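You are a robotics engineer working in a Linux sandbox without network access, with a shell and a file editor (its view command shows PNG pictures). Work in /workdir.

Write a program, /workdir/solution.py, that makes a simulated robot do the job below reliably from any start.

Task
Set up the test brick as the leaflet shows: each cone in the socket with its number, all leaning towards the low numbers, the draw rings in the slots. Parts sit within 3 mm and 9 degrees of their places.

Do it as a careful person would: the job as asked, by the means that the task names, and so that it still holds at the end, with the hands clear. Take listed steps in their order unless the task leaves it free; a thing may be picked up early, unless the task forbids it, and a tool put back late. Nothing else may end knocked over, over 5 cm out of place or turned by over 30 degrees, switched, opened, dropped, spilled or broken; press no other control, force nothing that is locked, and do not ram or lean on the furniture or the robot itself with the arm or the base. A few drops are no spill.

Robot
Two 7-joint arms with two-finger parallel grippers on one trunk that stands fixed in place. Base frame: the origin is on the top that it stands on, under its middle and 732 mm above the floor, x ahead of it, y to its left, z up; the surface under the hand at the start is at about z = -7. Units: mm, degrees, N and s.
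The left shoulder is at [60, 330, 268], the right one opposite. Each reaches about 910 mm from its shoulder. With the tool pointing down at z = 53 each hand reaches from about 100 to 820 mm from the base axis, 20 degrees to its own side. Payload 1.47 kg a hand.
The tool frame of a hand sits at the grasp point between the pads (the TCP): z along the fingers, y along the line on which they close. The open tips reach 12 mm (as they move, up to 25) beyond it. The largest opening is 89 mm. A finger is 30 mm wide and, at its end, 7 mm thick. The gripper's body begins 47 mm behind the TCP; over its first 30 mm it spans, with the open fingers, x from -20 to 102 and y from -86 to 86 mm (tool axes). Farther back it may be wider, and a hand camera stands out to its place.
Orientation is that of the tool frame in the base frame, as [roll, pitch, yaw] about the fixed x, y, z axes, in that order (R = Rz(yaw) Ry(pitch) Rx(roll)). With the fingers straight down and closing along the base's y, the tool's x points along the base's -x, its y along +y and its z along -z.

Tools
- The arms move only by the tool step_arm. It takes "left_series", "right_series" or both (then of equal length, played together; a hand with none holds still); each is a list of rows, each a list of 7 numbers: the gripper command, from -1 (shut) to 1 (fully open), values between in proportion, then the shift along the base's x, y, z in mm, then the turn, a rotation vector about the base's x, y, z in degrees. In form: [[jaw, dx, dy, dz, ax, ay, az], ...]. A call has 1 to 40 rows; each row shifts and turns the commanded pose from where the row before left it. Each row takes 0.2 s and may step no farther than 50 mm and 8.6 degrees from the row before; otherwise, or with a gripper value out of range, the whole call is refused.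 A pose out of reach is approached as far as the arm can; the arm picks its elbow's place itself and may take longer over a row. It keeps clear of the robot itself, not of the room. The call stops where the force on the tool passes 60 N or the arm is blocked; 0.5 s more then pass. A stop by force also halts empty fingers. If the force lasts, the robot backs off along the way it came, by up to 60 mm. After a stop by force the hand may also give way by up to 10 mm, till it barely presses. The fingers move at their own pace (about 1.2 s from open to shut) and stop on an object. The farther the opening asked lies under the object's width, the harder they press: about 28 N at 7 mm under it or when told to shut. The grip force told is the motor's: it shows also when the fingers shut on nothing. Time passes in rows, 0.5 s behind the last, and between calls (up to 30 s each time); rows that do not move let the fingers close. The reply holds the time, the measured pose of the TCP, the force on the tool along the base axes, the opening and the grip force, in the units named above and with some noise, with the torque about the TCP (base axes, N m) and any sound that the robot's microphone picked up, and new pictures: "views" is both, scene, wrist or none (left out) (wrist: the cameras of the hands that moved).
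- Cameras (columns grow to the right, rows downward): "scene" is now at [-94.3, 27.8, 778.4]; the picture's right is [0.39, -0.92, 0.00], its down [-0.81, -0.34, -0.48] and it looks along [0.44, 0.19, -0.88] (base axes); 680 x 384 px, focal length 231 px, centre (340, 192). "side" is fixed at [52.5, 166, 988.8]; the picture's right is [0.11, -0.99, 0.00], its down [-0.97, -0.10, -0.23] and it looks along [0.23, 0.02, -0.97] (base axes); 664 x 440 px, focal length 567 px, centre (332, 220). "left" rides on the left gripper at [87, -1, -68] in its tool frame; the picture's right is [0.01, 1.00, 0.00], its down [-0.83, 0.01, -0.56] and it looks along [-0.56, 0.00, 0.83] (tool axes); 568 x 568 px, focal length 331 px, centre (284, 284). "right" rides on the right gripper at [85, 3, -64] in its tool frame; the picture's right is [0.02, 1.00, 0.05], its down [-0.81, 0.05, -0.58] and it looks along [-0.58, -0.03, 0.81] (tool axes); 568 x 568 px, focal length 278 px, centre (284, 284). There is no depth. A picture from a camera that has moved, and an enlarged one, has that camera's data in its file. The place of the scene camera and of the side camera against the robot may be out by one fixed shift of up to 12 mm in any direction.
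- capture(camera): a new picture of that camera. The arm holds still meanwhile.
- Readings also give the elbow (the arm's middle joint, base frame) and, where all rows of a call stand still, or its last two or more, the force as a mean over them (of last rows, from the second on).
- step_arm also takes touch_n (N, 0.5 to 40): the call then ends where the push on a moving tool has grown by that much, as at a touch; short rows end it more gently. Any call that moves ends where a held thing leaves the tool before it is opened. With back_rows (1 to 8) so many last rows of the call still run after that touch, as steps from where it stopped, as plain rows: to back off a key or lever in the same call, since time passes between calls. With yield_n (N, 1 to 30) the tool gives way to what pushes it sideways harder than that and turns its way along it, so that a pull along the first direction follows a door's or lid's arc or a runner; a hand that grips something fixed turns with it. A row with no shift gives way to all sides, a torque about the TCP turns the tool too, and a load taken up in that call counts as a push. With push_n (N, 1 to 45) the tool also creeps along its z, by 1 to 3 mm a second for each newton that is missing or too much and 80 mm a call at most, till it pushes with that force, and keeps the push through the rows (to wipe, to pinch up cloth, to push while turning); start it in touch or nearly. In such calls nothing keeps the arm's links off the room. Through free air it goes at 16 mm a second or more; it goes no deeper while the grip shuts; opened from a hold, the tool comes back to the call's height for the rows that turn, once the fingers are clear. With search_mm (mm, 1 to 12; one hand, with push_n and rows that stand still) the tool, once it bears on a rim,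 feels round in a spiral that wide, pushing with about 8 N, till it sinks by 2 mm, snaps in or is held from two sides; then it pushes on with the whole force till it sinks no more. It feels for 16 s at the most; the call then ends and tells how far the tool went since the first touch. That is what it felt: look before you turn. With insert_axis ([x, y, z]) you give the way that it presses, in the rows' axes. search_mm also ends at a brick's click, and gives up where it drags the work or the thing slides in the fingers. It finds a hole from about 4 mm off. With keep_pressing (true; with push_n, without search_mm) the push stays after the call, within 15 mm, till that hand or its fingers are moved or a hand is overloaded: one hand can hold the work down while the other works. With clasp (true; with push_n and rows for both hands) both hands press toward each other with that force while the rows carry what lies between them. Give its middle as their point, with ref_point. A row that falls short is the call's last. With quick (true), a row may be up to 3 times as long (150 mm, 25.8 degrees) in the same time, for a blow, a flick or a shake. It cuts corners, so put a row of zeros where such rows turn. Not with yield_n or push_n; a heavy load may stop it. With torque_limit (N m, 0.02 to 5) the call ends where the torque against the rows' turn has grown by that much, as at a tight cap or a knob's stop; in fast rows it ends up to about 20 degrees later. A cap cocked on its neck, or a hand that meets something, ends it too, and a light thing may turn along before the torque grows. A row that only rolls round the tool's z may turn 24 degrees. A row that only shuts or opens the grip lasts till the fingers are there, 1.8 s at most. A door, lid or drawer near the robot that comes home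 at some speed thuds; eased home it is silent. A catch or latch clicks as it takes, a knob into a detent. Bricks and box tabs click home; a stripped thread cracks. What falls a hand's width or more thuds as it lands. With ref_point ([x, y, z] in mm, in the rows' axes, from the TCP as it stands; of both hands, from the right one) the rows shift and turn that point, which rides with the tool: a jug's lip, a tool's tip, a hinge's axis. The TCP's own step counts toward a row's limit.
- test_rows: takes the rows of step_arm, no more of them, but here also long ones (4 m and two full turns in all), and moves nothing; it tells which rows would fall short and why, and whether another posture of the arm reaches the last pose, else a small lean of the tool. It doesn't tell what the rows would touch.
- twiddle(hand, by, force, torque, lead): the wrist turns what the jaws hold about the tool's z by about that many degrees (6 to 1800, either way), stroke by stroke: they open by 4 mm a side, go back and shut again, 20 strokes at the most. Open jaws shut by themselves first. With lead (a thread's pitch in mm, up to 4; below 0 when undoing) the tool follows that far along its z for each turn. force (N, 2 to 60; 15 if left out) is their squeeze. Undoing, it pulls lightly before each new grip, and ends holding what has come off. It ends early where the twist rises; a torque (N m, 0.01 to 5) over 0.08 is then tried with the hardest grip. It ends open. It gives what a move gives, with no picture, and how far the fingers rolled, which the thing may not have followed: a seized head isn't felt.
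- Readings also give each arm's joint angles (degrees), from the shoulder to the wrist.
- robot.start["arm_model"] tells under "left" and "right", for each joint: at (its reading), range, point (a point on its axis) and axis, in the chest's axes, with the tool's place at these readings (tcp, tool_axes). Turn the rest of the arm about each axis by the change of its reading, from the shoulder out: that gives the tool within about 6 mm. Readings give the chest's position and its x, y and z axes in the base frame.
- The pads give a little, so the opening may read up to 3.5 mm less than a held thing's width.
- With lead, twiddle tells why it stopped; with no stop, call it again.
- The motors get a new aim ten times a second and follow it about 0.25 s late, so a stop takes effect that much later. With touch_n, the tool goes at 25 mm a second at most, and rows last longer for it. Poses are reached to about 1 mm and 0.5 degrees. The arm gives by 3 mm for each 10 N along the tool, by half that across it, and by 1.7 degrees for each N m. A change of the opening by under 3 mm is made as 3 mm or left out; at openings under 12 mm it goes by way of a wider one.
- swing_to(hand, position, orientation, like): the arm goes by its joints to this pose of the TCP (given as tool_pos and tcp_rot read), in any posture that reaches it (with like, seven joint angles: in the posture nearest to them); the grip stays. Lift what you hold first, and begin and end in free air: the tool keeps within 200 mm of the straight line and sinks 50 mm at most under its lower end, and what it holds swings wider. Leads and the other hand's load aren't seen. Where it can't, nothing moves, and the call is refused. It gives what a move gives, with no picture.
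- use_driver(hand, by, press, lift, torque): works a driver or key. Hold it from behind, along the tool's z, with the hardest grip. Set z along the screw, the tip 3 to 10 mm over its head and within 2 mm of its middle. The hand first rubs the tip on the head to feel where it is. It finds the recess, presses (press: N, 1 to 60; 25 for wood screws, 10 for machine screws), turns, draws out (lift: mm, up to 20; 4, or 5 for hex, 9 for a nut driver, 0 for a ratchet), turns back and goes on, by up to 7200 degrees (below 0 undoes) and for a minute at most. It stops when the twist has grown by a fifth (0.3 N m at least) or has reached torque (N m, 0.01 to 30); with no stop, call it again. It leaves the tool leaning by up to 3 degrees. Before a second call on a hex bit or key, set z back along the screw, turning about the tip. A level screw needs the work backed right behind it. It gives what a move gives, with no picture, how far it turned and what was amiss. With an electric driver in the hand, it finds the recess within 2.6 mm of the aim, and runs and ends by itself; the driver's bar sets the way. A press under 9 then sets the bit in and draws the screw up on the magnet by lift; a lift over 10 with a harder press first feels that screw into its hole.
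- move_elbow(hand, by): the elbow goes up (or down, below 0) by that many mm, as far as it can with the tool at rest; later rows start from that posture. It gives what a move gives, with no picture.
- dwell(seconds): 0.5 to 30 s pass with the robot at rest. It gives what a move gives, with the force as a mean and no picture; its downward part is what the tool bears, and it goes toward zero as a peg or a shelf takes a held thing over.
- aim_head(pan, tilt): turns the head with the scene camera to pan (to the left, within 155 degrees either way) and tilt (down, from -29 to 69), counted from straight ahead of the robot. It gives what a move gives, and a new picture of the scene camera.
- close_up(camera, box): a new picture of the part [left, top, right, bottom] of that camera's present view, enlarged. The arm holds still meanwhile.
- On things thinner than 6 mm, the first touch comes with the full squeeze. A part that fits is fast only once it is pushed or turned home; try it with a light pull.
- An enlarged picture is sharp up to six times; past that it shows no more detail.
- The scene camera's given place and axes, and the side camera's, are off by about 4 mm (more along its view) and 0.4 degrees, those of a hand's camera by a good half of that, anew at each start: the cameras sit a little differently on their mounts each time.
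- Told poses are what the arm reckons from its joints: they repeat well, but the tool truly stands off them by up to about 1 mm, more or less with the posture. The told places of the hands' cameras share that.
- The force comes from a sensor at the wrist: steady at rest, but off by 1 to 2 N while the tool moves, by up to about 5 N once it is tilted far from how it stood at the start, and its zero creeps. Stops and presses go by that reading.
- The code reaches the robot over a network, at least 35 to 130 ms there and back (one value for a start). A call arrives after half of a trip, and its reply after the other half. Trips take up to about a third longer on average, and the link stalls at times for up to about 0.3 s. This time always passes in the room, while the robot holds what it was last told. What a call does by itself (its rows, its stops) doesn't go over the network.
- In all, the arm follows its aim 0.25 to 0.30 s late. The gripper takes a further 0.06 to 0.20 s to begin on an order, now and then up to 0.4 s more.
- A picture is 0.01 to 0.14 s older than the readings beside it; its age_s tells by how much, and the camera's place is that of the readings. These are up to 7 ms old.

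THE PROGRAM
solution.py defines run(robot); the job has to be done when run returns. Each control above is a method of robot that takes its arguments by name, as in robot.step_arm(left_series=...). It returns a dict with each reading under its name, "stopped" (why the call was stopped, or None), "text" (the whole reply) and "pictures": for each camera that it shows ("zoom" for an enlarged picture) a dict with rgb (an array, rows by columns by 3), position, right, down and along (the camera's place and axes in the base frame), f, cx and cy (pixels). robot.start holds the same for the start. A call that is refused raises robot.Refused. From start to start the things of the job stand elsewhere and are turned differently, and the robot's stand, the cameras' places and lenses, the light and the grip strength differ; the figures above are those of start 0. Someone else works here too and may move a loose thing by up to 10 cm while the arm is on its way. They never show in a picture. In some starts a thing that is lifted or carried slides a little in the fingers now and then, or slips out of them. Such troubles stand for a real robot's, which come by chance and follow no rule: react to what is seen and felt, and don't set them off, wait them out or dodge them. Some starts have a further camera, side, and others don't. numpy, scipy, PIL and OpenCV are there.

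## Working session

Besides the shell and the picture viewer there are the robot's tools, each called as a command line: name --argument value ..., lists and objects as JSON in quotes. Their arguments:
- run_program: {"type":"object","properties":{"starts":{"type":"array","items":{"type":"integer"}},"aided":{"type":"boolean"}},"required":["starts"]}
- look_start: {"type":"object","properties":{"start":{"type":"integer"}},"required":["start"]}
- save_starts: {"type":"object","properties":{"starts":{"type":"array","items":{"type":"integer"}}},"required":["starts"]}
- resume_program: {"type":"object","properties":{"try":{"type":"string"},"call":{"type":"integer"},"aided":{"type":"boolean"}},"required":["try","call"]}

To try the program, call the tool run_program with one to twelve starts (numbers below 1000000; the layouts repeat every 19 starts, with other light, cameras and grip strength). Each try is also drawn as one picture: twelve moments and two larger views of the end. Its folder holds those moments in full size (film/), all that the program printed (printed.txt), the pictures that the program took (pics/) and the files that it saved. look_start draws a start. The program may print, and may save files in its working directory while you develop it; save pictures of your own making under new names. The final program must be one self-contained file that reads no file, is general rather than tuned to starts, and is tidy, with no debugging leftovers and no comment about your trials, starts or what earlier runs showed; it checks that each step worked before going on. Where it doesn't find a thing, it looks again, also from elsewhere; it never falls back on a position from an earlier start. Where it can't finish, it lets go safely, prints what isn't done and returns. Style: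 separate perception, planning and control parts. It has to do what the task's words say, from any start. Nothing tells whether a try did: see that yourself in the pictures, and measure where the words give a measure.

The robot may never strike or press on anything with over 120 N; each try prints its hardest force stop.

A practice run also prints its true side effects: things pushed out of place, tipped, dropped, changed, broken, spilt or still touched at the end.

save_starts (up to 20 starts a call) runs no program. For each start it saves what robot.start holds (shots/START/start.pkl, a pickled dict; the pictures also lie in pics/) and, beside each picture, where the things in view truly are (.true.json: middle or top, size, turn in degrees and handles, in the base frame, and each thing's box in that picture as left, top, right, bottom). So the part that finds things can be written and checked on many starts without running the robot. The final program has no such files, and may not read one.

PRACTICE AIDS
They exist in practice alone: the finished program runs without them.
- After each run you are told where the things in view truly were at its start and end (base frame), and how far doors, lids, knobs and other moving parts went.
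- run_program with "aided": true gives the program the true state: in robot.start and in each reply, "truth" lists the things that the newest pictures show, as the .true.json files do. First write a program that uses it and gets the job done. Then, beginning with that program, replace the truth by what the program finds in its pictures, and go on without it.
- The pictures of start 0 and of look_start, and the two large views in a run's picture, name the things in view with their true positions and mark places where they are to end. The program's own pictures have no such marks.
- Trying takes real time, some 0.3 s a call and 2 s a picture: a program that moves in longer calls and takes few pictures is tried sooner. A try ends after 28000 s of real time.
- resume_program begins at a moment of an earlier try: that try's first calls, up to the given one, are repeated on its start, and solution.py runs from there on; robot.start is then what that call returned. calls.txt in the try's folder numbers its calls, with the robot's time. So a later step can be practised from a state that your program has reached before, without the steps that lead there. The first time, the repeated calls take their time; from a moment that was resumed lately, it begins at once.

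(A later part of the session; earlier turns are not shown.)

```bash
cd /workdir && cat src/d_finding.py
```

```text
# ======================================================================================
# Perception: finding the things
# ======================================================================================

TABLE_GUESS = -5.0
SEARCH_AREA = (620, 450)
# How far a part may be from a guess: shifts along and turns about x, y and z.
RESTING, SEATED, LOOSE = [3, 3, 0.5, 0, 0, 8], [1.5, 1.5, 0.7, 5, 5, 5], [3, 3, 3, 8, 8, 8]
SLID, SWIVELLED = [4, 1.2, 6, 5, 15, 6], [4, 1.5, 6, 10, 12, 10]
Match = collections.namedtuple("Match", "quality pose")
NO_MATCH = Match(0.0, None)
GOOD_BLOCK, GOOD_PART, CLEAR_PART = 0.58, 0.72, 0.9
Glimpse = collections.namedtuple("Glimpse", "view pixel colour")


def best_of(matches):
    return max(matches, key=lambda match: match.quality, default=NO_MATCH)


def ranked(matches):
    return sorted(matches, key=lambda match: -match.quality)


def consensus(matches):
    """The best match, rated by the sum of the qualities of all that agree with it."""
    def backing(pose):
        return sum(m.quality for m in matches if is_near(m.pose, pose, 5, 15))

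    return best_of(Match(backing(m.pose), m.pose) for m in ranked(matches))


def level_grid(frame, half_x, half_y, step):
    """Points of a frame's x-y plane, as rows (along y) by columns (along x) by 3."""
    x, y = np.meshgrid(*(np.arange(-round(h / step), round(h / step) + 1) * step
                         for h in (half_x, half_y)))
    return apply(frame, np.stack([x, y, 0 * x], -1))


def rectify(view, image, points, others=()):
    """An image's values at a grid of points, and whether each point is in plain sight."""
    pixels = view.project(points)
    return sample(image, pixels), sample(view.free - view.silhouette(view.in_frame(others)), pixels) > 0.5


def find_leaflet(view):
    """The scaled pose of the leaflet, a large light board that faces the robot, or None."""
    light = cv2.morphologyEx(view.tones[..., 0], cv2.MORPH_CLOSE, np.ones((7, 7)))
    table, seen = rectify(view, light, level_grid(shift([250, 0, TABLE_GUESS]), 150, 250, 10))
    bench = np.median(table[seen] if seen.any() else light)
    paper = np.clip((light - bench - 0.3) / 0.45, 0, 1)
    steps = np.linspace(0.06, 0.94, 7)[:, None]
    edges = list(zip(SHEET, np.roll(SHEET, -1, 0)))
    border = np.vstack([a + steps * (b - a) for a, b in edges])
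    outward = np.repeat([unit((a + b) / 2 - SHEET.mean(0)) for a, b in edges], len(steps), 0)

    def contrast(layers, pose, places, width):
        probes = apply(pose, np.vstack([border - width * outward, border + width * outward]))
        inner, outer = np.split(sample(layers, view.project(places[:, None] + probes)), 2, 1)
        return ((inner[..., 0] - 1.5 * outer[..., 0]) * inner[..., 1] * outer[..., 1]).mean(1)

    coarse, fine = (np.dstack([blur(paper, sigma), view.free]) for sigma in (2.5, 0.5))
    places = level_grid(shift([600, 0, TABLE_GUESS]), 300, 600, 15).reshape(-1, 3)
    guesses, fits = [], []
    for yaw, size in itertools.product(range(-180, 12, 4), (0.96, 1.03, 1.1)):
        pose = turn(Z * yaw) @ scaling(size)
        score = contrast(coarse, pose, places, 16)
        guesses.append(Match(score.max(), shift(places[score.argmax()]) @ pose))
    for (_, guess), widest in itertools.product(ranked(guesses)[:10], (25, 12)):
        def poses(x):
            return [nudged(guess, x) @ scaling(1 + x[6])]

        sighting = Sighting(view, LEAFLET, paper)
        reaches = [reach for reach in (25, 18, 12, 8, 6) if reach <= widest]
        pose, = poses(fit_edges([sighting], poses, [30, 30, 2, 0, 0, 8, 0.06], reaches))
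        fits.append(Match(sighting.support(pose) * contrast(fine, pose, np.zeros((1, 3)), 9)[0], pose))
    quality, pose = best_of(fits)
    return pose if quality > 0.2 else None


def find_bench(views, leaflet):
    """A frame under the leaflet whose x runs along the planks, and so along the back wall."""
    frame = upright(leaflet[:3, 3], heading(leaflet[:3, 0]))
    points = level_grid(frame @ shift([0, -330, 0]), 480, 300, 2.0)
    grains = []
    for view in views:
        light, free = rectify(view, tone(view.rgb)[..., 0], points, [(LEAFLET_STAND, leaflet)])
        if free.any():
            bare = free & (np.abs(blur(light, 2) - np.median(light[free])) < 0.35)
            grain = np.clip(blur(light, 0.8) - blur(light, 2.5), -0.05, 0.05)
            grains.append(grain * cv2.erode(np.uint8(bare), np.ones((9, 9))))

    def streakiness(yaw):
        across = (points @ (frame @ turn(Z * yaw))[:3, 1] / 4).ravel()
        strips = (across - across.min() + 0.25).astype(int)
        return sum((np.bincount(strips, grain.ravel()) ** 4).sum() for grain in grains)

    return frame @ turn(Z * max(np.arange(-35, 35, 0.5), key=streakiness))


def calibrate(view, tool):
    """By how much, in tool axes, a hand camera sits off its told place; None if unclear."""
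    pads = [(x, y, z) for x in (-5, 5) for y in (-45, 45) for z in (-5, -15)]
    dark = np.clip(1 - (view.tones[..., 0] - view.tone_at(apply(tool, pads))[0]) / 0.7, 0, 1)
    sighting = Sighting(view, OPEN_FINGERS, dark, [(KNUCKLES, tool)])
    x = fit_edges([sighting], lambda x: [tool @ shift(x)], [3, 3, 3], [7, 5, 3, 2, 1, 0.7])
    return -x if sighting.support(tool @ shift(x)) > 0.6 else None


def block_cues(view, points, step, others):
    """Two maps of a level grid: how yellowish and light it is, and where small spots stand out."""
    rgb, seen = rectify(view, blur(view.rgb, 0.8), points, others)
    tones, ground = tone(rgb), tone(cv2.medianBlur(np.uint8(rgb), int(30 / step) * 2 + 1))
    wood = tones @ np.float32([0.4, -0.4, 1])
    wood -= np.percentile(wood[seen], 35) if seen.any() else 0
    spots = np.linalg.norm((tones - ground) * [0.7, 1, 1], axis=-1)
    return [np.float32(seen * (cue.clip(0, 0.5) - 0.15)) for cue in (wood, spots)]


def block_patterns(shape, points):
    """The weights of both cues at these points of a block's top and of its surroundings."""
    beyond = (np.abs(points[..., :2]) - shape.corners.max(0)[:2]).max(-1)
    holes = np.zeros(beyond.shape, bool)
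    for corners, _ in shape.rims:
        inward = np.cross(Z, np.roll(corners, -1, 0) - corners)
        holes |= (points @ inward.T - (corners * inward).sum(1)).min(-1) > 0
    top, around = (beyond < 0) & ~holes, np.abs(beyond - 16) < 12
    return [a / a.sum() - b / b.sum() for a, b in ((top, around), (holes, top | around))]


def fit_block(view, shape, guess, doubt, others=(), size_doubt=0.0, height_doubt=0.0):
    """Refines the pose of a block, which may be off by about `doubt` mm."""
    def poses(x):
        return [nudged(guess, x) @ scaling(1 + x[6])]

    sighting = Sighting(view, shape, None, others)
    reaches = [r for r in (8, 5, 3) if r <= 2 * doubt] + [2, 1, 0.6]
    x = fit_edges([sighting], poses, [doubt, doubt, height_doubt, 0, 0, doubt / 2, size_doubt], reaches)
    pose = poses(x)[0]
    quality = sighting.support(pose)
    return Match(min(quality, sighting.support(pose, rims_only=True)) if size_doubt else quality, pose)


def find_blocks(view, shape, area, scale, others=()):
    """Matches for the brick or the holder anywhere round the level frame `area`, the best first."""
    step, yaws = 3.0, np.arange(0, 360, 4)
    points = level_grid(area @ shift(-Z * shape.corners[:, 2].min() * scale), *SEARCH_AREA, step)
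    left, top, width, height = cv2.boundingRect(np.uint8(view.contains(view.project(points))))
    if min(width, height) < 20:
        return []
    points = points[top:top + height, left:left + width]
    cues = block_cues(view, points, step, others)
    patterns = block_patterns(shape, level_grid(np.eye(4), 168, 168, step) / scale)
    side = len(patterns[0])
    best, best_yaw = np.full((2, height, width), -1.0)
    for yaw in yaws:
        spin = cv2.getRotationMatrix2D((side // 2, side // 2), -float(yaw), 1)
        score = sum(cv2.filter2D(cue, -1, cv2.warpAffine(pattern, spin, (side, side)),
                                 borderType=cv2.BORDER_CONSTANT) for cue, pattern in zip(cues, patterns))
        best_yaw[score > best] = yaw
        best = np.maximum(best, score)
    matches = []
    while len(matches) < 4 and best.max() > 0.06:
        peak = np.unravel_index(best.argmax(), best.shape)
        rough = upright(points[peak], heading(area[:3, 0]) + best_yaw[peak]) @ scaling(scale)
        quality, pose = best_of(fit_block(view, shape, rough @ turn(Z * flip), 5, others, size_doubt=0.04)
                                for flip in (0, 180))
        matches.append(Match(quality, squared(pose) @ scaling(scale)))
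        best[np.linalg.norm(points - points[peak], axis=-1) < 80] = -1
    return ranked(matches)


def measure_block(views, shape, guess, others=()):
    """A block's pose with its true height and scale, from views of different sides."""
    def poses(x):
        return [nudged(guess, x) @ scaling(1 + x[6])] * len(views)

    sightings = [Sighting(view, shape, None, others) for view in views]
    x = fit_edges(sightings, poses, [5, 5, 6, 0, 0, 2, 0.04], [6, 4, 3, 2, 1.5, 1])
    pose = poses(x)[0]
    return Match(min(fit_block(view, shape, pose, 1, others).quality for view in views), pose)


def part_mask(view, shape, pose, shrink=1):
    """The pixels that a part fills; one can see through a ring."""
    mask = view.silhouette(shape.placed(pose), shrink)
    bores = [view.fill([apply(pose, corners)], shrink) for corners, _ in shape.rims]
    return mask & ~np.min(bores, 0) if bores else mask


def colour_in(view, mask):
    chosen = view.tones[(mask > 0) & (view.free > 0)]
    return np.median(chosen, 0) if len(chosen) else np.zeros(3, np.float32)


def refine(sightings, guess, spread, reach, shakes=0, frame=None):
    """Lays a part on the edges within reach; `spread` tells how far it may shift and turn.

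    A poor fit may have caught on a wrong edge, and is shaken up to so many times.
    """
    def poses(x):
        return [nudged(guess, x, frame)] * len(sightings)

    def attempt(start, widest):
        reaches = [r for r in (8, 5, 3, 2, 1, 0.6) if r <= widest]
        x = fit_edges(sightings, poses, spread, reaches, start)
        support = np.mean([s.support(pose) for s, pose in zip(sightings, poses(x))])
        return support - 0.003 * length(x / np.maximum(spread, 1e-6)) ** 2, x

    quality, best = attempt(0.0, reach)
    for k, jolt in enumerate(np.random.default_rng(0).normal(size=(shakes, 6)) * spread):
        if k and quality > 0.96 - k / 600:
            break
        start, widest = ((best + jolt / 2, 2), (best + jolt / 2, 3), (jolt, 3))[k % 3] if k else (0.0, 1)
        rival, x = attempt(start, widest)
        if rival > quality + 0.005:
            quality, best = rival, x
    return Match(quality, poses(best)[0])


def polish(sightings, guess, spread, frame=None):
    return refine(sightings, guess, spread, max(3, 2 * max(spread[:3])), 36, frame)


def part_sighting(view, shape, guess, others):
    return Sighting(view, shape, view.likeness(colour_in(view, part_mask(view, shape, guess))), others)


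def fit_part(view, shape, guess, spread, others=(), frame=None):
    """Refines the pose of a part that is known to within a few mm."""
    return polish([part_sighting(view, shape, guess, others)], guess, spread, frame)


def find_held(view, shape, guess, frame, others):
    """The match of a part that has shifted in the pads' frame; a ring may slide far, and swivel."""
    def axle(pose):
        return make_pose(frame[:3, :3], apply(pose, Z * RING_AXLE))

    slid = [shift(drop * frame[:3, 2]) @ guess for drop in range(0, 25 if shape is RING else 1, 8)]
    match = best_of(fit_part(view, shape, pose, SLID, others, frame) for pose in slid)
    if shape is CONE or match.quality > GOOD_PART:
        return match
    swivelled = [nudged(pose, [0, 0, 0, 0, swivel, 0], axle(pose))
                 for pose in slid for swivel in range(-100, 101, 20)]
    rough = ranked(refine([part_sighting(view, shape, pose, others)], pose, SWIVELLED, 8, 0, axle(pose))
                   for pose in swivelled)
    return best_of(fit_part(view, shape, pose, SWIVELLED, others, axle(pose)) for _, pose in rough[:3])


def find_cone_in_hole(view, floor, others):
    """The match and the colour of a cone that stands, turned any way, on a hole's floor."""
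    colour = view.tone_at(apply(floor, np.vstack([circle(3, 6) + Z * z for z in range(16, 34, 3)])))
    sightings = [Sighting(view, CONE, view.likeness(colour), others)]
    rough = best_of(refine(sightings, floor @ turn(Z * yaw), RESTING, 5) for yaw in range(0, 360, 20))
    match = best_of(fit_part(view, CONE, rough.pose @ turn(Z * yaw), RESTING, others)
                    for yaw in ((0,) if rough.quality > 0.9 else (0, 120, 240)))
    return match, colour_in(view, part_mask(view, CONE, match.pose))


def name_cones(colours):
    """For the tones of some cones in the same light, which of CONE_TINTS each one has."""
    known = np.array(list(CONE_TINTS.values()))
    if len(colours) < 3:
        return ()
    return min(itertools.permutations(range(len(known)), len(colours)),
               key=lambda order: np.var(colours - known[list(order)], 0) @ [0.1, 1, 1])


def find_blobs(view, tint, area, others):
    """Small patches that differ from the bench by about this tint, the likeliest first.

    Each is given by its middle in the picture and its colour.
    """
    tones, seen = rectify(view, view.tones, level_grid(area, *SEARCH_AREA, 8), others)
    bench = np.median(tones[seen], 0) if seen.sum() > 10 else np.median(view.tones, (0, 1))
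    ground = view.background(110 / view.mm_per_pixel(view.on_plane(view.size / 2, area[:3, 3])))
    weights = np.float32([0.3, 1, 0.7])
    off, wanted = (view.tones - ground) * weights, (bench + tint - ground) * weights
    scale = np.maximum(np.linalg.norm(wanted, axis=-1), 0.15)
    share = (off * unit(wanted)).sum(-1) / scale
    astray = np.linalg.norm(np.cross(off, unit(wanted)), axis=-1) / scale
    score = np.minimum(share, 1.2) - astray / np.maximum(share, 1)
    screens = [pair for pair in view.in_frame(others) if pair[0] not in BRICK.solids + HOLDER.solids]
    mask = np.uint8((score > 0.25) & (view.free > view.silhouette(screens)))
    count, labels, stats, middles = cv2.connectedComponentsWithStats(
        cv2.morphologyEx(mask, cv2.MORPH_OPEN, np.ones((2, 2))))
    blobs = []
    for k in range(1, count):
        point = view.on_plane(middles[k], area[:3, 3] + 25 * Z)
        extent = stats[k, cv2.CC_STAT_AREA] * view.mm_per_pixel(point) ** 2
        if 120 < extent < 6000 and np.all(np.abs(apply(inverse(area), point)[:2]) < SEARCH_AREA):
            merit = score[labels == k].mean() * min(extent, 600)
            blobs.append((merit, middles[k], colour_in(view, labels == k)))
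    return [blob[1:] for blob in sorted(blobs, key=lambda blob: -blob[0])]


def find_part(glimpse, shape, rests, possible, others):
    """The best possible match for a part that lies, turned any way, in one of these rests."""
    view, pixel, colour = glimpse
    sighting = Sighting(view, shape, view.likeness(colour), others)
    shrink = max(1, int(1.0 / view.mm_per_pixel(view.on_plane(pixel, rests[0][:3, 3]))))
    evidence = cv2.resize(np.float32((sighting.likeness - 0.35) * view.free),
                          tuple(view.size // shrink), interpolation=cv2.INTER_AREA)
    slack = 20
    evidence = np.pad(evidence, slack)
    guesses = []
    for rest, yaw in itertools.product(rests, range(0, 360, 10)):
        pose = turn(Z * yaw) @ rest
        middle = apply(pose, shape.middle)
        mask = part_mask(view, shape, shift(view.on_plane(pixel, middle) - middle) @ pose, shrink)
        halo = cv2.dilate(mask, np.ones((7, 7)))
        left, top, width, height = cv2.boundingRect(halo)
        if not width:
            continue
        pattern = np.float32(1.5 * mask - 0.5 * halo)[top:top + height, left:left + width]
        window = evidence[top:top + height + 2 * slack, left:left + width + 2 * slack]
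        _, score, _, at = cv2.minMaxLoc(cv2.matchTemplate(window, pattern, cv2.TM_CCORR))
        found = view.on_plane(pixel + (np.array(at) - slack) * shrink, middle)
        guesses.append(Match(score, shift(found - middle) @ pose))
    likely = itertools.islice(filter(possible, (guess.pose for guess in ranked(guesses))), 16)
    match = best_of(refine([sighting], pose, RESTING, 3) for pose in likely)
    return polish([sighting], match.pose, RESTING) if match.quality > 0.3 else match


def find_tumbled(glimpses, shape, scale, table, others):
    """The match of a part that may lean any way, from glimpses of it from two sides."""
    views = [glimpse.view for glimpse in glimpses]
    rays = [unit(view.rays(pixel)) for view, pixel, _ in glimpses]
    across = [np.eye(3) - np.outer(ray, ray) for ray in rays]
    if angle_between(*rays) < 20:
        return NO_MATCH
    centre = np.linalg.solve(sum(across), sum(a @ view.eye for a, view in zip(across, views)))
    if length(across[0] @ (centre - views[0].eye)) > 12 or not -15 < centre[2] - table < 100:
        return NO_MATCH
    sightings = [Sighting(view, shape, view.likeness(colour), others) for view, _, colour in glimpses]
    body = (shape.points - 1.5 * shape.out)[::len(shape.points) // 70]
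    heart = body.mean(0)
    likenesses = [blur(s.likeness, 1 / s.view.mm_per_pixel(centre)) for s in sightings]
    random = np.random.default_rng(0)
    turns, places = Rotation.random(600, random), np.tile(centre, (600, 1))
    for keep, jolt in ((300, 5.0), (150, 3.0), (80, 2.0), (40, 1.2)):
        family = np.repeat(np.arange(len(places)), 40)
        jolts = random.normal(size=(len(family), 6)) * jolt
        jolts[::40] = 0
        turns = Rotation.from_rotvec(3 * jolts[:, 3:], degrees=True) * turns[family]
        places = places[family] + jolts[:, :3]
        points = scale * (body - heart) @ turns.as_matrix().swapaxes(1, 2) + places[:, None]
        score = sum(sample(likeness, view.project(points)).mean(1)
                    for view, likeness in zip(views, likenesses)).reshape(-1, 40)
        fittest = np.argsort(-score.max(1))[:keep]
        chosen = 40 * fittest + score.argmax(1)[fittest]
        turns, places = turns[chosen], places[chosen]
    rough = best_of(refine(sightings, make_pose(scale * axes, place) @ shift(-heart), LOOSE, 5)
                    for axes, place in zip(turns.as_matrix(), places))
    return polish(sightings, rough.pose, LOOSE)
```

```bash
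cd /workdir && cat src/e_world.py src/f_planning.py
```

```text
# ======================================================================================
# What is known about the bench
# ======================================================================================

class Part:
    """A cone or a ring. Its `pose`, good to `doubt` mm, is None unless it is known to rest."""

    def __init__(self, name, shape, seats, tint):
        self.name, self.shape, self.seats, self.tint = name, shape, seats, np.float32(tint)
        self.pose = self.carrier = self.last_seen = None
        self.doubt = 0.0

    def middle(self):
        return apply(self.pose, self.shape.middle)

    def solids(self, pose):
        return [(solid, pose) for solid in BOUNDS[self.shape]]


class World:
    def __init__(self, leaflet, bench, arms):
        self.leaflet, self.bench, self.arms = leaflet, bench, arms
        depths = [apply(inverse(bench) @ leaflet, LEAFLET_STAND.corners)[:, 1] + LEDGE]
        for centres, radii in (arm.spheres(arm.joints) for arm in arms):
            depths.append(apply(inverse(bench), centres)[:, 1] + radii)
        self.wall = bench @ shift(Y * np.concatenate(depths).max())
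        self.table, self.scale = TABLE_GUESS, 1.0
        self.blocks = {}
        self.cones = [Part(f"cone {number}", CONE, [socket - SOCKET_DEPTH * Z], tint)
                      for socket, (number, tint) in zip(SOCKETS, CONE_TINTS.items())]
        self.rings = [Part(f"ring {k + 1}", RING, SLOTS - SLOT_DEPTH * Z, RING_TINT)
                      for k in range(len(SLOTS))]
        self.parts = self.cones + self.rings

    def area(self):
        """A frame in the middle of the bench's top, in front of the leaflet."""
        return self.bench @ shift([0, -250, self.table - self.bench[2, 3]])

    def spots(self):
        """Places where there is work to do."""
        spots = [part.middle() for part in self.parts if part.pose is not None]
        for pose in self.blocks.values():
            spots += list(apply(pose, [-80 * X, 80 * X]))
        return spots + [self.area()[:3, 3]]

    def gauge(self, brick):
        """Takes the bench's height and the kit's size from the brick's measured pose."""
        scale = size_of(brick)
        table = brick[2, 3] - scale * BRICK_SIZE[2]
        rise, growth = shift(Z * (table - self.table)), scaling(scale / self.scale)
        for part in self.parts:
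            if part.pose is not None:
                part.pose = rise @ part.pose @ growth
        holder = self.blocks[HOLDER] @ growth
        holder[2, 3] = table + scale * HOLDER_SIZE[2]
        self.table, self.scale, self.blocks = table, scale, {BRICK: brick, HOLDER: holder}

    def beyond(self, shape, point):
        """How far a point lies outside a block's outline, seen from above."""
        return (np.abs(apply(inverse(self.blocks[shape]), point)) - shape.corners.max(0))[:2].max()

    def block_under(self, part, pose):
        centre = apply(pose, part.shape.corners.mean(0))
        return next((shape for shape in self.blocks if self.beyond(shape, centre) < 0), None)

    def place(self, part, pose, doubt=0.0):
        """Notes where a part rests, and in which block; the pose is None if it is unknown."""
        part.pose, part.carrier, part.doubt = pose, None, doubt
        if pose is not None:
            part.carrier, part.last_seen = self.block_under(part, pose), part.middle()

    def is_taken(self, part, pose, doubt=0.0):
        """Whether another part is known to be at about this pose, and nearer than this part."""
        here = apply(pose, part.shape.middle)
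        own = np.inf if part.pose is None else length(part.middle() - here)
        return any(length(other.middle() - here) < min(own, 20 + max(doubt, other.doubt))
                   for other in self.parts if other is not part and other.pose is not None)

    def move_block(self, shape, pose):
        """Notes a block's new pose; what stands in it goes along."""
        motion = pose @ inverse(self.blocks.get(shape, pose))
        self.blocks[shape] = pose
        for part in self.parts:
            if part.carrier is shape:
                self.place(part, motion @ part.pose, part.doubt)

    def free_poses(self, part, block, seats, yaws):
        poses = [self.blocks[block] @ upright(seat, yaw) for seat in seats for yaw in yaws]
        return [pose for pose in poses if not self.is_taken(part, pose)]

    def goals(self, part):
        """The poses in which a part sits right; a ring may take any free slot, either way round."""
        return self.free_poses(part, BRICK, part.seats, SYMMETRY[part.shape])

    def stages(self, part):
        """Poses in or on the holder in which a part can be left standing, to be taken afresh."""
        seats = HOLES - HOLE_DEPTH * Z if part.shape is CONE else [HOLDER_FLAT]
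        return self.free_poses(part, HOLDER, seats, range(0, 360, 30))

    def perches(self, part, pose):
        """Poses on the blocks for a part that lies; a cone's tip juts out, to be gripped."""
        rests = [rest @ turn(Z * yaw) for rest in RESTS[part.shape][1:] for yaw in SYMMETRY[part.shape]]
        rest = min(rests, key=lambda rest: angle_between(rest[2, :3], pose[2, :3]))
        if part.shape is RING:
            rest = shift(apply(rest, RING.middle) * [-1, -1, 0]) @ rest
            return [stage @ rest for stage in self.stages(part)]
        rest = upright(-CONE_BED * X, -heading(rest[:3, 2])) @ rest
        return [self.blocks[block] @ brink @ rest for block in BRINKS for brink in BRINKS[block]]

    def is_set(self, part):
        """Whether a part sits in its place, well within what the task allows."""
        return part.pose is not None and any(
            length(apply(goal, part.shape.middle) - part.middle()) < 2.3
            and gap(squared(goal), squared(part.pose))[1] < 7.5 for goal in self.goals(part))

    def rests(self, shape, point):
        """The ways in which a part may lie near a point: on the bench, on a block or in its holes."""
        ways = [(self.table, rest) for rest in RESTS[shape]]
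        for block, pose in self.blocks.items():
            if self.beyond(block, point) < 35:
                ways += [(pose[2, 3], rest) for rest in RESTS[shape]]
                ways.append((pose[2, 3] - SOCKET_DEPTH * self.scale, np.eye(4)))
        return [shift(Z * level) @ scaling(self.scale) @ rest for level, rest in ways]

    def bears(self, part, pose):
        """Whether a part at this pose neither floats nor is sunk in a block beyond its foot."""
        block, corners = self.block_under(part, pose), part.shape.corners
        ground = self.table if block is None else self.blocks[block][2, 3]
        body = apply(pose, corners[corners[:, 2] > SOCKET_DEPTH])
        return apply(pose, corners)[:, 2].min() < ground + 4 and all(
            shape.solids[0].distance(apply(inverse(place), body)).min() > -5
            for shape, place in self.blocks.items())

    def solids(self, *without):
        """The loose things, as (solid, pose) pairs."""
        pairs = [(LEAFLET_STAND, self.leaflet)]
        for shape, pose in self.blocks.items():
            if shape not in without:
                pairs += shape.placed(pose)
        for part in self.parts:
            if part.pose is not None and part not in without:
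                pairs += part.solids(part.pose)
        return pairs

    def screens(self, *without):
        """What may hide a thing from a camera: the loose things and those in the hands."""
        return self.solids(*without) + [(solid, arm.tool @ pose) for arm in self.arms
                                        if arm.part not in without for solid, pose in arm.load()]


# ======================================================================================
# Planning
# ======================================================================================

CRUISE = 150.0
PITCHES = (0, 12, -12, 25, -25, 36, -36, 46, -46, 56, -56, 68, -68)
Pinch = collections.namedtuple("Pinch", "point closing width depth cost")
Grip = collections.namedtuple("Grip", "tool width cost grazing", defaults=[False])
Route = collections.namedtuple("Route", "path joints")
Transfer = collections.namedtuple("Transfer", "cost arm grip opening goal")


class Bodies:
    """Some (solid, pose) pairs, prepared for measuring distances to each of them."""

    def __init__(self, pairs):
        points = [apply(pose, solid.skeleton) for solid, pose in pairs]
        normals = [unit(solid.normals @ pose[:3, :3].T) for solid, pose in pairs]
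        self.offsets = np.concatenate([(p @ n.T).max(0) for p, n in zip(points, normals)])
        self.points, self.normals = np.vstack(points), np.vstack(normals)
        self.first_point, self.first_face = (np.cumsum([0] + [len(a) for a in arrays[:-1]])
                                             for arrays in (points, normals))

    def distances(self, points):
        """A table of bodies by points."""
        heights = self.normals @ points.T - self.offsets[:, None]
        return np.array([rows.max(0) for rows in np.split(heights, self.first_face[1:])])

    def gaps(self, other, pose):
        """Each body's distance from the other bodies at that pose."""
        there = self.distances(apply(pose, other.points)).min(1)
        back = other.distances(apply(inverse(pose), self.points)).min(0)
        return np.minimum(there, np.minimum.reduceat(back, self.first_point))


def hand_bodies(opening, load=()):
    return Bodies(gripper_solids(np.eye(4), min(opening, FULL_OPENING)) + list(load))


def pad_frame(point, closing):
    """A frame at the point with y along the closing axis, and z as nearly down as may be."""
    level = unit(np.cross(Z, closing))
    return make_pose(np.stack([level, closing, np.cross(level, closing)], 1), point)


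def pinches(shape, pose):
    """Where a part can be pinched: a cone between a face and the edge opposite; a ring across."""
    if shape is CONE:
        for (height, cost), edge in itertools.product(((39, 0), (48, 4)), range(3)):
            low, high = (np.roll(apply(pose, cone_section(height + up)), edge, 0) for up in (-5, 5))
            closing = unit(np.cross(high[1] - low[1], low[2] - low[1]))
            across = (low[1] - low[0]) @ closing
            yield Pinch(low[0] + closing * across / 2, closing, abs(across), 0, cost)
    else:
        axle, size = apply(pose, Z * RING_AXLE), size_of(pose)
        yield Pinch(axle, unit(pose[:3, 1]), RING_WIDTH * size, 8, 0)
        for roll, cost in ((0, 3), (20, 6), (-20, 6)):
            yield Pinch(axle, unit((pose @ turn(Y * roll))[:3, 0]), 2 * RING_RADIUS * size, 9, cost)
        yield Pinch(apply(pose, RING.middle), unit(pose[:3, 2]), (RING_AXLE + RING_RADIUS) * size, 9, 6)


def grips_for(shape, pose):
    """Grips from above.

    Where a ring lies too low for more, the pads take it with their corners. A cone that lies
    flat offers only its two ends, to fingers that graze what it lies on.
    """
    outline = apply(pose, shape.corners)
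    floor = outline[:, 2].min() + 2.2
    for pinch, sign, pitch in itertools.product(pinches(shape, pose), (1, -1), PITCHES):
        if abs(pinch.closing[2]) > 0.65:
            continue
        tips = pad_frame(pinch.point, sign * pinch.closing) @ turn(Y * pitch) @ shift(Z * pinch.depth)
        corners = apply(tips, rectangle(PAD_WIDTH, pinch.width + RELEASE + 2 * PAD_THICKNESS))
        if shape is RING and corners[:, 2].min() < floor:
            corner = apply(tips, -np.sign(pitch) * X * PAD_WIDTH / 2)
            tips = shift([*(pinch.point - corner)[:2], floor - corners[:, 2].min()]) @ tips
        yield Grip(tips @ shift(-Z * tip_reach(pinch.width)), pinch.width,
                   pinch.cost + (pitch / 22) ** 2 + 0.3 * (pitch < 0))
    if shape is CONE and abs(pose[2, 2]) < 0.35:
        axis, tip = unit(pose[:3, 2] * [1, 1, 0]), apply(pose, cone_section(CONE_HEIGHT))
        width = np.ptp(outline @ axis)
        middle = [*(tip.mean(0) - axis * width / 2)[:2], tip[:, 2].min() + 0.5]
        for sign, aside in itertools.product((1, -1), (0, 9, -9)):
            tool = pad_frame(middle, sign * axis) @ shift([aside, 0, -tip_reach(width)])
            yield Grip(tool, width, 8 + abs(aside) / 9, grazing=middle[2] < floor)


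def is_resting(shape, pose):
    """Whether a part stands or lies flat on one of its faces."""
    return any(angle_between((pose @ turn(Z * yaw))[2, :3], rest[2, :3]) < 0.1
               for rest in RESTS[shape] for yaw in SYMMETRY[shape])


def hover(tool, shape, pose):
    """The tool drawn back and up, in the plane of its pads, till they are just above a part."""
    tips = apply(tool, [[x, 0, tip_reach(20)] for x in (-PAD_WIDTH / 2, PAD_WIDTH / 2)])
    rise = apply(pose, shape.corners)[:, 2].max() + 12 - tips[:, 2].min()
    way_out = Z - tool[2, 1] * tool[:3, 1] - tool[:3, 2]
    return shift(way_out * rise / way_out[2]) @ tool


class Planner:
    """Plans for one arm, among the things as they are known now; `alone` leaves out the other."""

    def __init__(self, world, arm, other, without=(), alone=False):
        self.world, self.arm, self.other_shoulder, self.alone = world, arm, other.shoulder, alone
        loose = world.solids(*without)
        own = [arm.column(), other.column()] + [(solid, np.eye(4)) for solid in MAST]
        self.screens = own + [(WALL, world.wall), loose[0]]
        self.things = Bodies(self.screens + [(TOP, world.area())] + loose[1:])
        self.doubts = np.array([3] * len(own) + [15, 20] + [0] * len(loose))
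        centres, radii = other.spheres(other.joints)
        self.other = (np.vstack([centres, apply(other.tool, [[0, 0, -40], [30, 0, -100]])]),
                      np.append(radii, [85, 90]))

    def room(self, hand, tool, joints):
        """The room to spare from each obstacle."""
        centres, radii = self.arm.spheres(joints)
        arm_gaps = (self.things.distances(centres) - radii).min(1) - 8
        arm_gaps[0] = np.inf
        gaps = np.minimum(self.things.gaps(hand, tool), arm_gaps) - self.doubts
        if self.alone:
            return gaps
        others, other_radii = self.other
        apart = np.minimum((np.linalg.norm(others[:, None] - centres, axis=2) - radii).min(1),
                           hand.distances(apply(inverse(tool), others)).min(0))
        return np.append(gaps, (apart - other_radii).min() - 25)

    def strain(self, hand, tools, least=2.0):
        """A cost for passing through these poses; infinite if one is out of reach or too tight."""
        joints, cost = self.arm.posture(tools[0]), 0.0
        for tool in tools:
            joints = None if joints is None else self.arm.track(joints, tool)
            if joints is None or joints[3] < STRAIGHT_ELBOW or joints[1] < -85:
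                return np.inf
            room = self.room(hand, tool, joints)
            if np.any(room < least):
                return np.inf
            spare = np.minimum(joints - self.arm.low, self.arm.high - joints).min()
            awkward = (10 / (spare + 5) + (12 / max(abs(joints[5]), 5)) ** 2 + (joints[2] / 50) ** 2
                       + (joints[4] / 100) ** 2 + (STRAIGHT_ELBOW / joints[3]) ** 4)
            cost = max(cost, 8 / (max(room.min(), 0) + 1) + awkward)
        return cost

    def raised(self, hand, tool, level=CRUISE):
        """The tool lifted till the hand and its load are above all that stands in the kit."""
        lowest = apply(tool, hand.points)[:, 2].min()
        return shift(Z * max(0.0, self.world.table + level - lowest)) @ tool

    def leg(self, start, end):
        """Poses between two stances, a row apart."""
        change = np.abs(end - start)
        sweep = np.radians(change[0]) * max(start[1], end[1])
        spin = abs(end[0] + end[5] - start[0] - start[5]) + length(change[3:5])
        count = int(max(length([sweep, *change[1:3]]) / 40, spin / 7.5)) + 1
        return [self.arm.pose(stance) for stance in np.linspace(start, end, count + 1)]

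    def rehearse(self, hand, joints, path, needed):
        """The joint angles at the end of a path; None if it lacks the needed room or reach."""
        for tool in path:
            joints = self.arm.track(joints, tool)
            if joints is None or np.any(self.room(hand, tool, joints) < needed):
                return None
        return joints

    def routes(self, hand, goal, tries):
        """Paths that go up, across and down again without touching anything."""
        start, joints = self.arm.tool, self.arm.joints
        ends = [self.room(hand, start, joints)]
        if (arrival := self.arm.posture(goal)) is not None:
            ends.append(self.room(hand, goal, arrival))
        needed = np.min(ends, 0)
        needed = np.minimum(np.minimum(needed / 2, needed - 1), 12)
        first, last = self.arm.present_stance(), self.arm.stance(goal)
        up, over = first.copy(), last.copy()
        up[2], over[2] = (self.raised(hand, tool)[2, 3] for tool in (start, goal))
        detours = itertools.product((0, 60, 130, 220), (0, -70, 70, -160), (0, -70, 70, -160))
        for rise, *bulges in sorted(detours, key=lambda d: np.abs(d).sum())[:tries]:
            middle = [stance + [0, bulge, 0, 0, 0, 0] for stance, bulge in zip((up, over), bulges)]
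            for stance in middle:
                stance[2] = max(stance[2] + rise / 3, min(up[2], over[2]) + rise)
            stances = [first, *middle, last]
            path = [pose for a, b in zip(stances, stances[1:]) if length(b - a) > 0.5
                    for pose in self.leg(a, b)][1:-1] + [goal]
            if (end := self.rehearse(hand, joints, path, needed)) is not None:
                yield Route(path, end)

    def straightening(self, hand):
        """Postures by which an elbow that has sagged sideways comes up, as far as there is room."""
        arm, best = self.arm, self.arm.posture(self.arm.tool)
        if best is None or np.abs(best - arm.joints)[:3].max() < 25:
            return []
        best[6] = np.clip(arm.joints[6] + wrap(best[6] - arm.joints[6]), arm.low[6], arm.high[6])
        needed = np.minimum(self.room(hand, arm.forward(arm.joints)[0], arm.joints) - 3, 20)
        postures = [arm.joints]
        for guess in np.linspace(arm.joints, best, int(np.abs(best - arm.joints).max() / 45) + 2)[1:]:
            joints = arm.track(guess, arm.tool)
            if joints is None or any(np.any(self.room(hand, arm.forward(passing)[0], passing) < needed)
                                     for passing in np.linspace(postures[-1], joints, 6)):
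                break
            postures.append(joints)
        return postures[1:]

    def effort(self, tool):
        change = self.arm.stance(tool) - self.arm.present_stance()
        return length(change / [60, 400, 400, 90, 90, 180])

    def sees(self, tool, target, margin=8):
        sight = np.linspace(apply(tool, self.arm.camera[:3, 3]), target, 30)[:-3]
        return self.things.distances(sight)[:len(self.screens)].min() > margin

    def viewpoints(self, hand, target, distance, unlike=()):
        """Tool poses from which the hand camera sees a point, from another side than `unlike`."""
        options, ahead = [], 27.0
        slants = {30: 0, 18: 1.0, 42: 1.5, -22: 2.0, -34: 2.5}
        for side, slant, far in itertools.product(range(0, 360, 20), slants, (1, 1.3, 1.7)):
            aim = self.arm.camera[:3, 3] + apply(turn(-Y * ahead), Z * distance * far)
            tool = upright(target, side) @ turn(Y * (slant - ahead)) @ turn(X * 180) @ shift(-aim)
            eye = apply(tool, self.arm.camera[:3, 3])
            alike = sum(max(0, 50 - angle_between(eye - target, e - target)) for e in unlike)
            twist = abs(self.arm.stance(tool)[5])
            cost = slants[slant] + 5 * (far - 1) + alike / 6 + self.effort(tool) + (twist / 140) ** 4
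            options.append((cost, tool))
        for _, tool in sorted(options, key=lambda option: option[0]):
            if (self.sees(tool, target, margin=15) and gap(tool, self.raised(hand, tool))[0] == 0
                    and self.strain(hand, [tool], least=12) < 4):
                yield tool

    def parking_places(self, hand):
        """Poses that keep the arm away from where the other one may work, the best first."""
        busy = np.vstack([np.linspace(spot + 380 * Z, end, 5) for spot in self.world.spots()
                          for end in (spot + 100 * Z, self.other_shoulder + 250 * Z)])
        bearings = np.arange(-80, 151, 5) * np.sign(self.arm.shoulder[1])
        stretches = [(620, 785, -78), (600, 540, -45), (400, 450, 0), (500, 330, 0), (300, 330, 0)]
        twists = (0, self.arm.present_stance()[5].clip(-150, 150))
        options = []
        for bearing, (reach, height, pitch), twist in itertools.product(bearings, stretches, twists):
            tool = self.arm.pose([bearing, reach, height, 0, pitch, twist])
            palm, wrist = apply(tool, [-60 * Z, -250 * Z])
            limb = np.array([palm, wrist, (wrist + self.arm.shoulder + 290 * Z) / 2])
            away = np.linalg.norm(busy[:, None] - limb, axis=2).min(0).clip(0, 360)
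            options.append((self.effort(tool) - (away.min() + away.mean()) / 60, bearing // 15, tool))
        least = np.minimum(5, self.room(hand, self.arm.tool, self.arm.joints) + 8)
        offered = collections.Counter()
        for _, sector, tool in sorted(options, key=lambda option: option[0]):
            if offered[sector] < 4 and self.strain(hand, [tool], least) < np.inf:
                offered[sector] += 1
                yield tool

    def visit_cost(self, part, pose, tool, width, opening, least=2.0):
        """The cost of the open hand's way to a part at this pose, and of lifting it from there."""
        if angle_between(tool[:3, 2], -Z) > 82:
            return np.inf
        empty = hand_bodies(opening)
        if self.things.distances(apply(tool, empty.points)).min() < least:
            return np.inf
        full = hand_bodies(width, part.solids(inverse(tool) @ pose))
        above, lifted = hover(tool, part.shape, pose), self.raised(full, tool)
        cost = self.strain(empty, [tool, between(tool, above, 0.5), above, self.raised(empty, above)], least)
        if cost == np.inf:
            return cost
        blind = not all(self.sees(place, pose[:3, 3]) for place in (tool, above))
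        lift = [shift(Z * 25) @ tool, shift(Z * 55) @ tool, lifted]
        repeats = sum(is_near(tool, earlier, 15, 8) for earlier in self.arm.tried)
        return cost + 8 * blind + 3 * repeats + 0.3 * self.strain(full, lift, least)

    def delivery(self, goals):
        """The goal to which the part in the hand is best brought as it is held, or None."""
        arm = self.arm
        costs = [self.visit_cost(arm.part, goal, goal @ inverse(arm.hold), arm.opening,
                                 arm.opening + RELEASE, least=0.0) for goal in goals]
        return goals[np.argmin(costs)] if min(costs, default=np.inf) < np.inf else None

    def transfers(self, part, pose, goals):
        """The ways to take a part that rests at this pose to one of the goals, the best first."""
        found = []
        for grip in sorted(grips_for(part.shape, pose), key=lambda grip: grip.cost):
            if len(found) > 5 and grip.cost > min(transfer.cost for transfer in found):
                break
            openings = np.minimum([grip.width + 20, grip.width + 10], FULL_OPENING)
            taking, opening = min(
                (extra + self.visit_cost(part, pose, grip.tool, grip.width, opening), opening)
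                for extra, opening in zip((0, 0.7), openings))
            for goal in goals if taking < np.inf else ():
                tool = goal @ inverse(pose) @ grip.tool
                setting = self.visit_cost(part, goal, tool, grip.width, grip.width + RELEASE)
                swing = abs(self.arm.stance(tool)[5] - self.arm.stance(grip.tool)[5])
                cost = grip.cost + taking + setting + swing / 300 + 0.3 * self.effort(grip.tool)
                if cost < np.inf:
                    found.append(Transfer(cost, self.arm, grip, opening, goal))
        return sorted(found, key=lambda transfer: transfer.cost)
```

```bash
cd /workdir && cat src/g_control.py
```

```text
# ======================================================================================
# Control
# ======================================================================================

class Setback(Exception):
    """A step did not work out."""


class Slip(Exception):
    """A part fell out of the fingers."""


class Body:
    """Moves the arms and takes pictures; keeps the arms' state up to date."""

    def __init__(self, robot):
        self.robot = robot
        self.arms = [Arm(name, robot.start) for name in HANDS]
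        self.jaw = {arm: 1.0 for arm in self.arms}
        self.pictures = dict(robot.start["pictures"])

    def other(self, arm):
        return self.arms[arm is self.arms[0]]

    def call(self, control, **arguments):
        try:
            reply = getattr(self.robot, control)(**arguments)
        except self.robot.Refused as refusal:
            raise Setback(f"{control} was refused: {refusal}") from None
        for arm in self.arms:
            if arm.name + "_tool_pos" in reply:
                arm.read(reply)
        self.pictures.update(reply.get("pictures") or {})
        for arm in self.arms:
            if arm.part is not None and arm.opening < 2.5:
                part, arm.part = arm.part, None
                part.last_seen = apply(arm.tool @ arm.hold, part.shape.middle) * [1, 1, 0]
                raise Slip(f"{part.name} slipped out of the fingers")
        return reply

    def rows(self, arm, path, step, spin):
        rows = []
        for start, end in zip([arm.tool, *path], path):
            distance, angle = gap(start, end)
            count = int(max(distance / step, angle / spin)) + 1
            change = np.concatenate(difference(start, end)) / count
            rows += [[self.jaw[arm], *change.tolist()]] * count
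        return rows

    def reaches(self, arm, path):
        """Whether the robot itself expects to follow this path."""
        stride = len(path) // 38 + 1
        rows = self.rows(arm, path[::-stride][::-1], 1000, 180)
        reply = self.call("test_rows", **{arm.name + "_series": rows})
        return not any("fall short" in key for key in reply)

    def follow(self, arm, path, step=48.0, **options):
        """Moves the tool through the poses. Returns why it was stopped, or None."""
        rows = self.rows(arm, path, step, 8.4)
        for first in range(0, len(rows), 40):
            series = {arm.name + "_series": rows[first:first + 40]}
            stopped = self.call("step_arm", **series, **options)["stopped"]
            if stopped:
                return stopped
        return None

    def move(self, arm, path, **options):
        stopped = self.follow(arm, path, **options)
        if stopped:
            raise Setback(stopped)

    def settle(self, arm, tool, within=0.3):
        """Brings the measured pose on to the wanted one."""
        for _ in range(4):
            distance, angle = gap(arm.tool, tool)
            if distance < within and angle < 1.5 * within:
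                return
            self.move(arm, [tool], step=15)

    def swing(self, arm, postures):
        """Takes the arm through these joint angles, all of which leave the tool where it is."""
        position = arm.tool[:3, 3].tolist()
        angles = Rotation.from_matrix(arm.tool[:3, :3]).as_euler("xyz", degrees=True).tolist()
        for joints in postures:
            reply = self.call("swing_to", hand=arm.name, position=position, orientation=angles,
                              like=joints.tolist())
            if reply["stopped"]:
                raise Setback(reply["stopped"])

    def grip(self, arm, opening):
        self.jaw[arm] = float(np.clip(2 * opening / FULL_OPENING - 1, -1, 1))
        self.follow(arm, [arm.tool])

    def cover(self, camera):
        """The robot's own solids, which may hide things from that camera."""
        solids = [(solid, np.eye(4)) for solid in MAST]
        for arm in self.arms:
            hand = gripper_solids(arm.tool, arm.opening)
            solids += hand[:-1] + [arm.column()] if arm.name == camera else hand + arm.solids()
        return solids

    def view(self, camera, picture):
        """A picture just taken, with the camera's place corrected as far as that is known."""
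        offset = np.zeros(3)
        for arm in self.arms:
            if arm.name == camera and arm.correction is not None:
                offset = arm.tool[:3, :3] @ arm.correction
        return View(picture, offset, self.cover(camera))

    def look(self, camera):
        return self.view(camera, self.call("capture", camera=camera)["pictures"][camera])

    def zoom(self, camera, points, margin):
        """An enlarged view of the points, with a margin in mm."""
        lens = View(self.pictures[camera])
        for arm in self.arms:
            if arm.name == camera:
                lens.pose = arm.tool @ arm.camera
        pixels = np.clip(lens.project(points), 0, lens.size)
        extent = np.ptp(pixels, axis=0) + 2 * margin / lens.mm_per_pixel(np.mean(points, 0))
        half = lens.size / 2 * np.clip((extent / lens.size).max(), 1 / 6, 1)
        middle = np.clip((pixels.min(0) + pixels.max(0)) / 2, half, lens.size - half)
        box = np.round([*middle - half, *middle + half]).astype(int).tolist()
        return self.view(camera, self.call("close_up", camera=camera, box=box)["pictures"]["zoom"])


class Pilot:
    """Takes the hands from place to place, one at a time, along planned routes."""

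    def __init__(self, body, world):
        self.body, self.world = body, world
        self.arms = sorted(body.arms, key=lambda arm: length(arm.shoulder - world.area()[:3, 3]))
        self.parked = set()

    def planner(self, arm):
        return Planner(self.world, arm, self.body.other(arm))

    def prospect(self, arm, *without):
        """A planner for the time when the other arm has made room."""
        other = self.body.other(arm)
        return Planner(self.world, arm, other, without, alone=other not in self.parked)

    def above(self, arm, tool):
        return self.planner(arm).raised(hand_bodies(arm.opening, arm.load()), tool)

    def drive(self, arm, goals, tries=64):
        """Takes the hand to the first of the goals to which there is a clear way."""
        planner, hand = self.planner(arm), hand_bodies(arm.opening, arm.load())
        if gap(arm.tool, planner.raised(hand, arm.tool))[0] < 15:
            with contextlib.suppress(Setback):
                self.body.swing(arm, planner.straightening(hand))
        for goal in goals:
            for route in itertools.islice(planner.routes(hand, goal, tries), 3):
                if self.body.reaches(arm, route.path):
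                    self.body.move(arm, route.path)
                    self.body.settle(arm, goal, within=4)
                    return
        raise Setback(f"the {arm.name} arm has no clear way")

    def park(self, arm):
        if arm not in self.parked:
            places = self.planner(arm).parking_places(hand_bodies(arm.opening, arm.load()))
            with contextlib.suppress(Setback):
                self.drive(arm, places, tries=5)
            self.parked.add(arm)

    def employ(self, arm):
        self.park(self.body.other(arm))
        self.parked.discard(arm)

    def travel(self, arm, goal):
        """Takes the hand to a goal; a wide swing halts above it, to let the elbow come up."""
        self.employ(arm)
        if abs(arm.stance(goal)[0] - arm.stance(arm.tool)[0]) > 50:
            self.drive(arm, [self.above(arm, goal)])
        self.drive(arm, [goal])

    def rise(self, arm):
        """Lifts the hand straight up, clear of the kit."""
        above = self.above(arm, arm.tool)
        if gap(arm.tool, above)[0] > 3:
            self.body.move(arm, [above], step=25)

    def visit(self, target, distance, unlike=()):
        """Brings a hand camera to where it sees the target; returns that camera's name."""
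        for arm in self.arms:
            hand = hand_bodies(arm.opening, arm.load())
            if next(self.prospect(arm).viewpoints(hand, target, distance, unlike), None) is None:
                continue
            self.employ(arm)
            places = self.planner(arm).viewpoints(hand, target, distance, unlike)
            with contextlib.suppress(Setback):
                self.drive(arm, itertools.islice(places, 12), tries=16)
                return arm.name
        raise Setback("no hand can get a view of the place")
```

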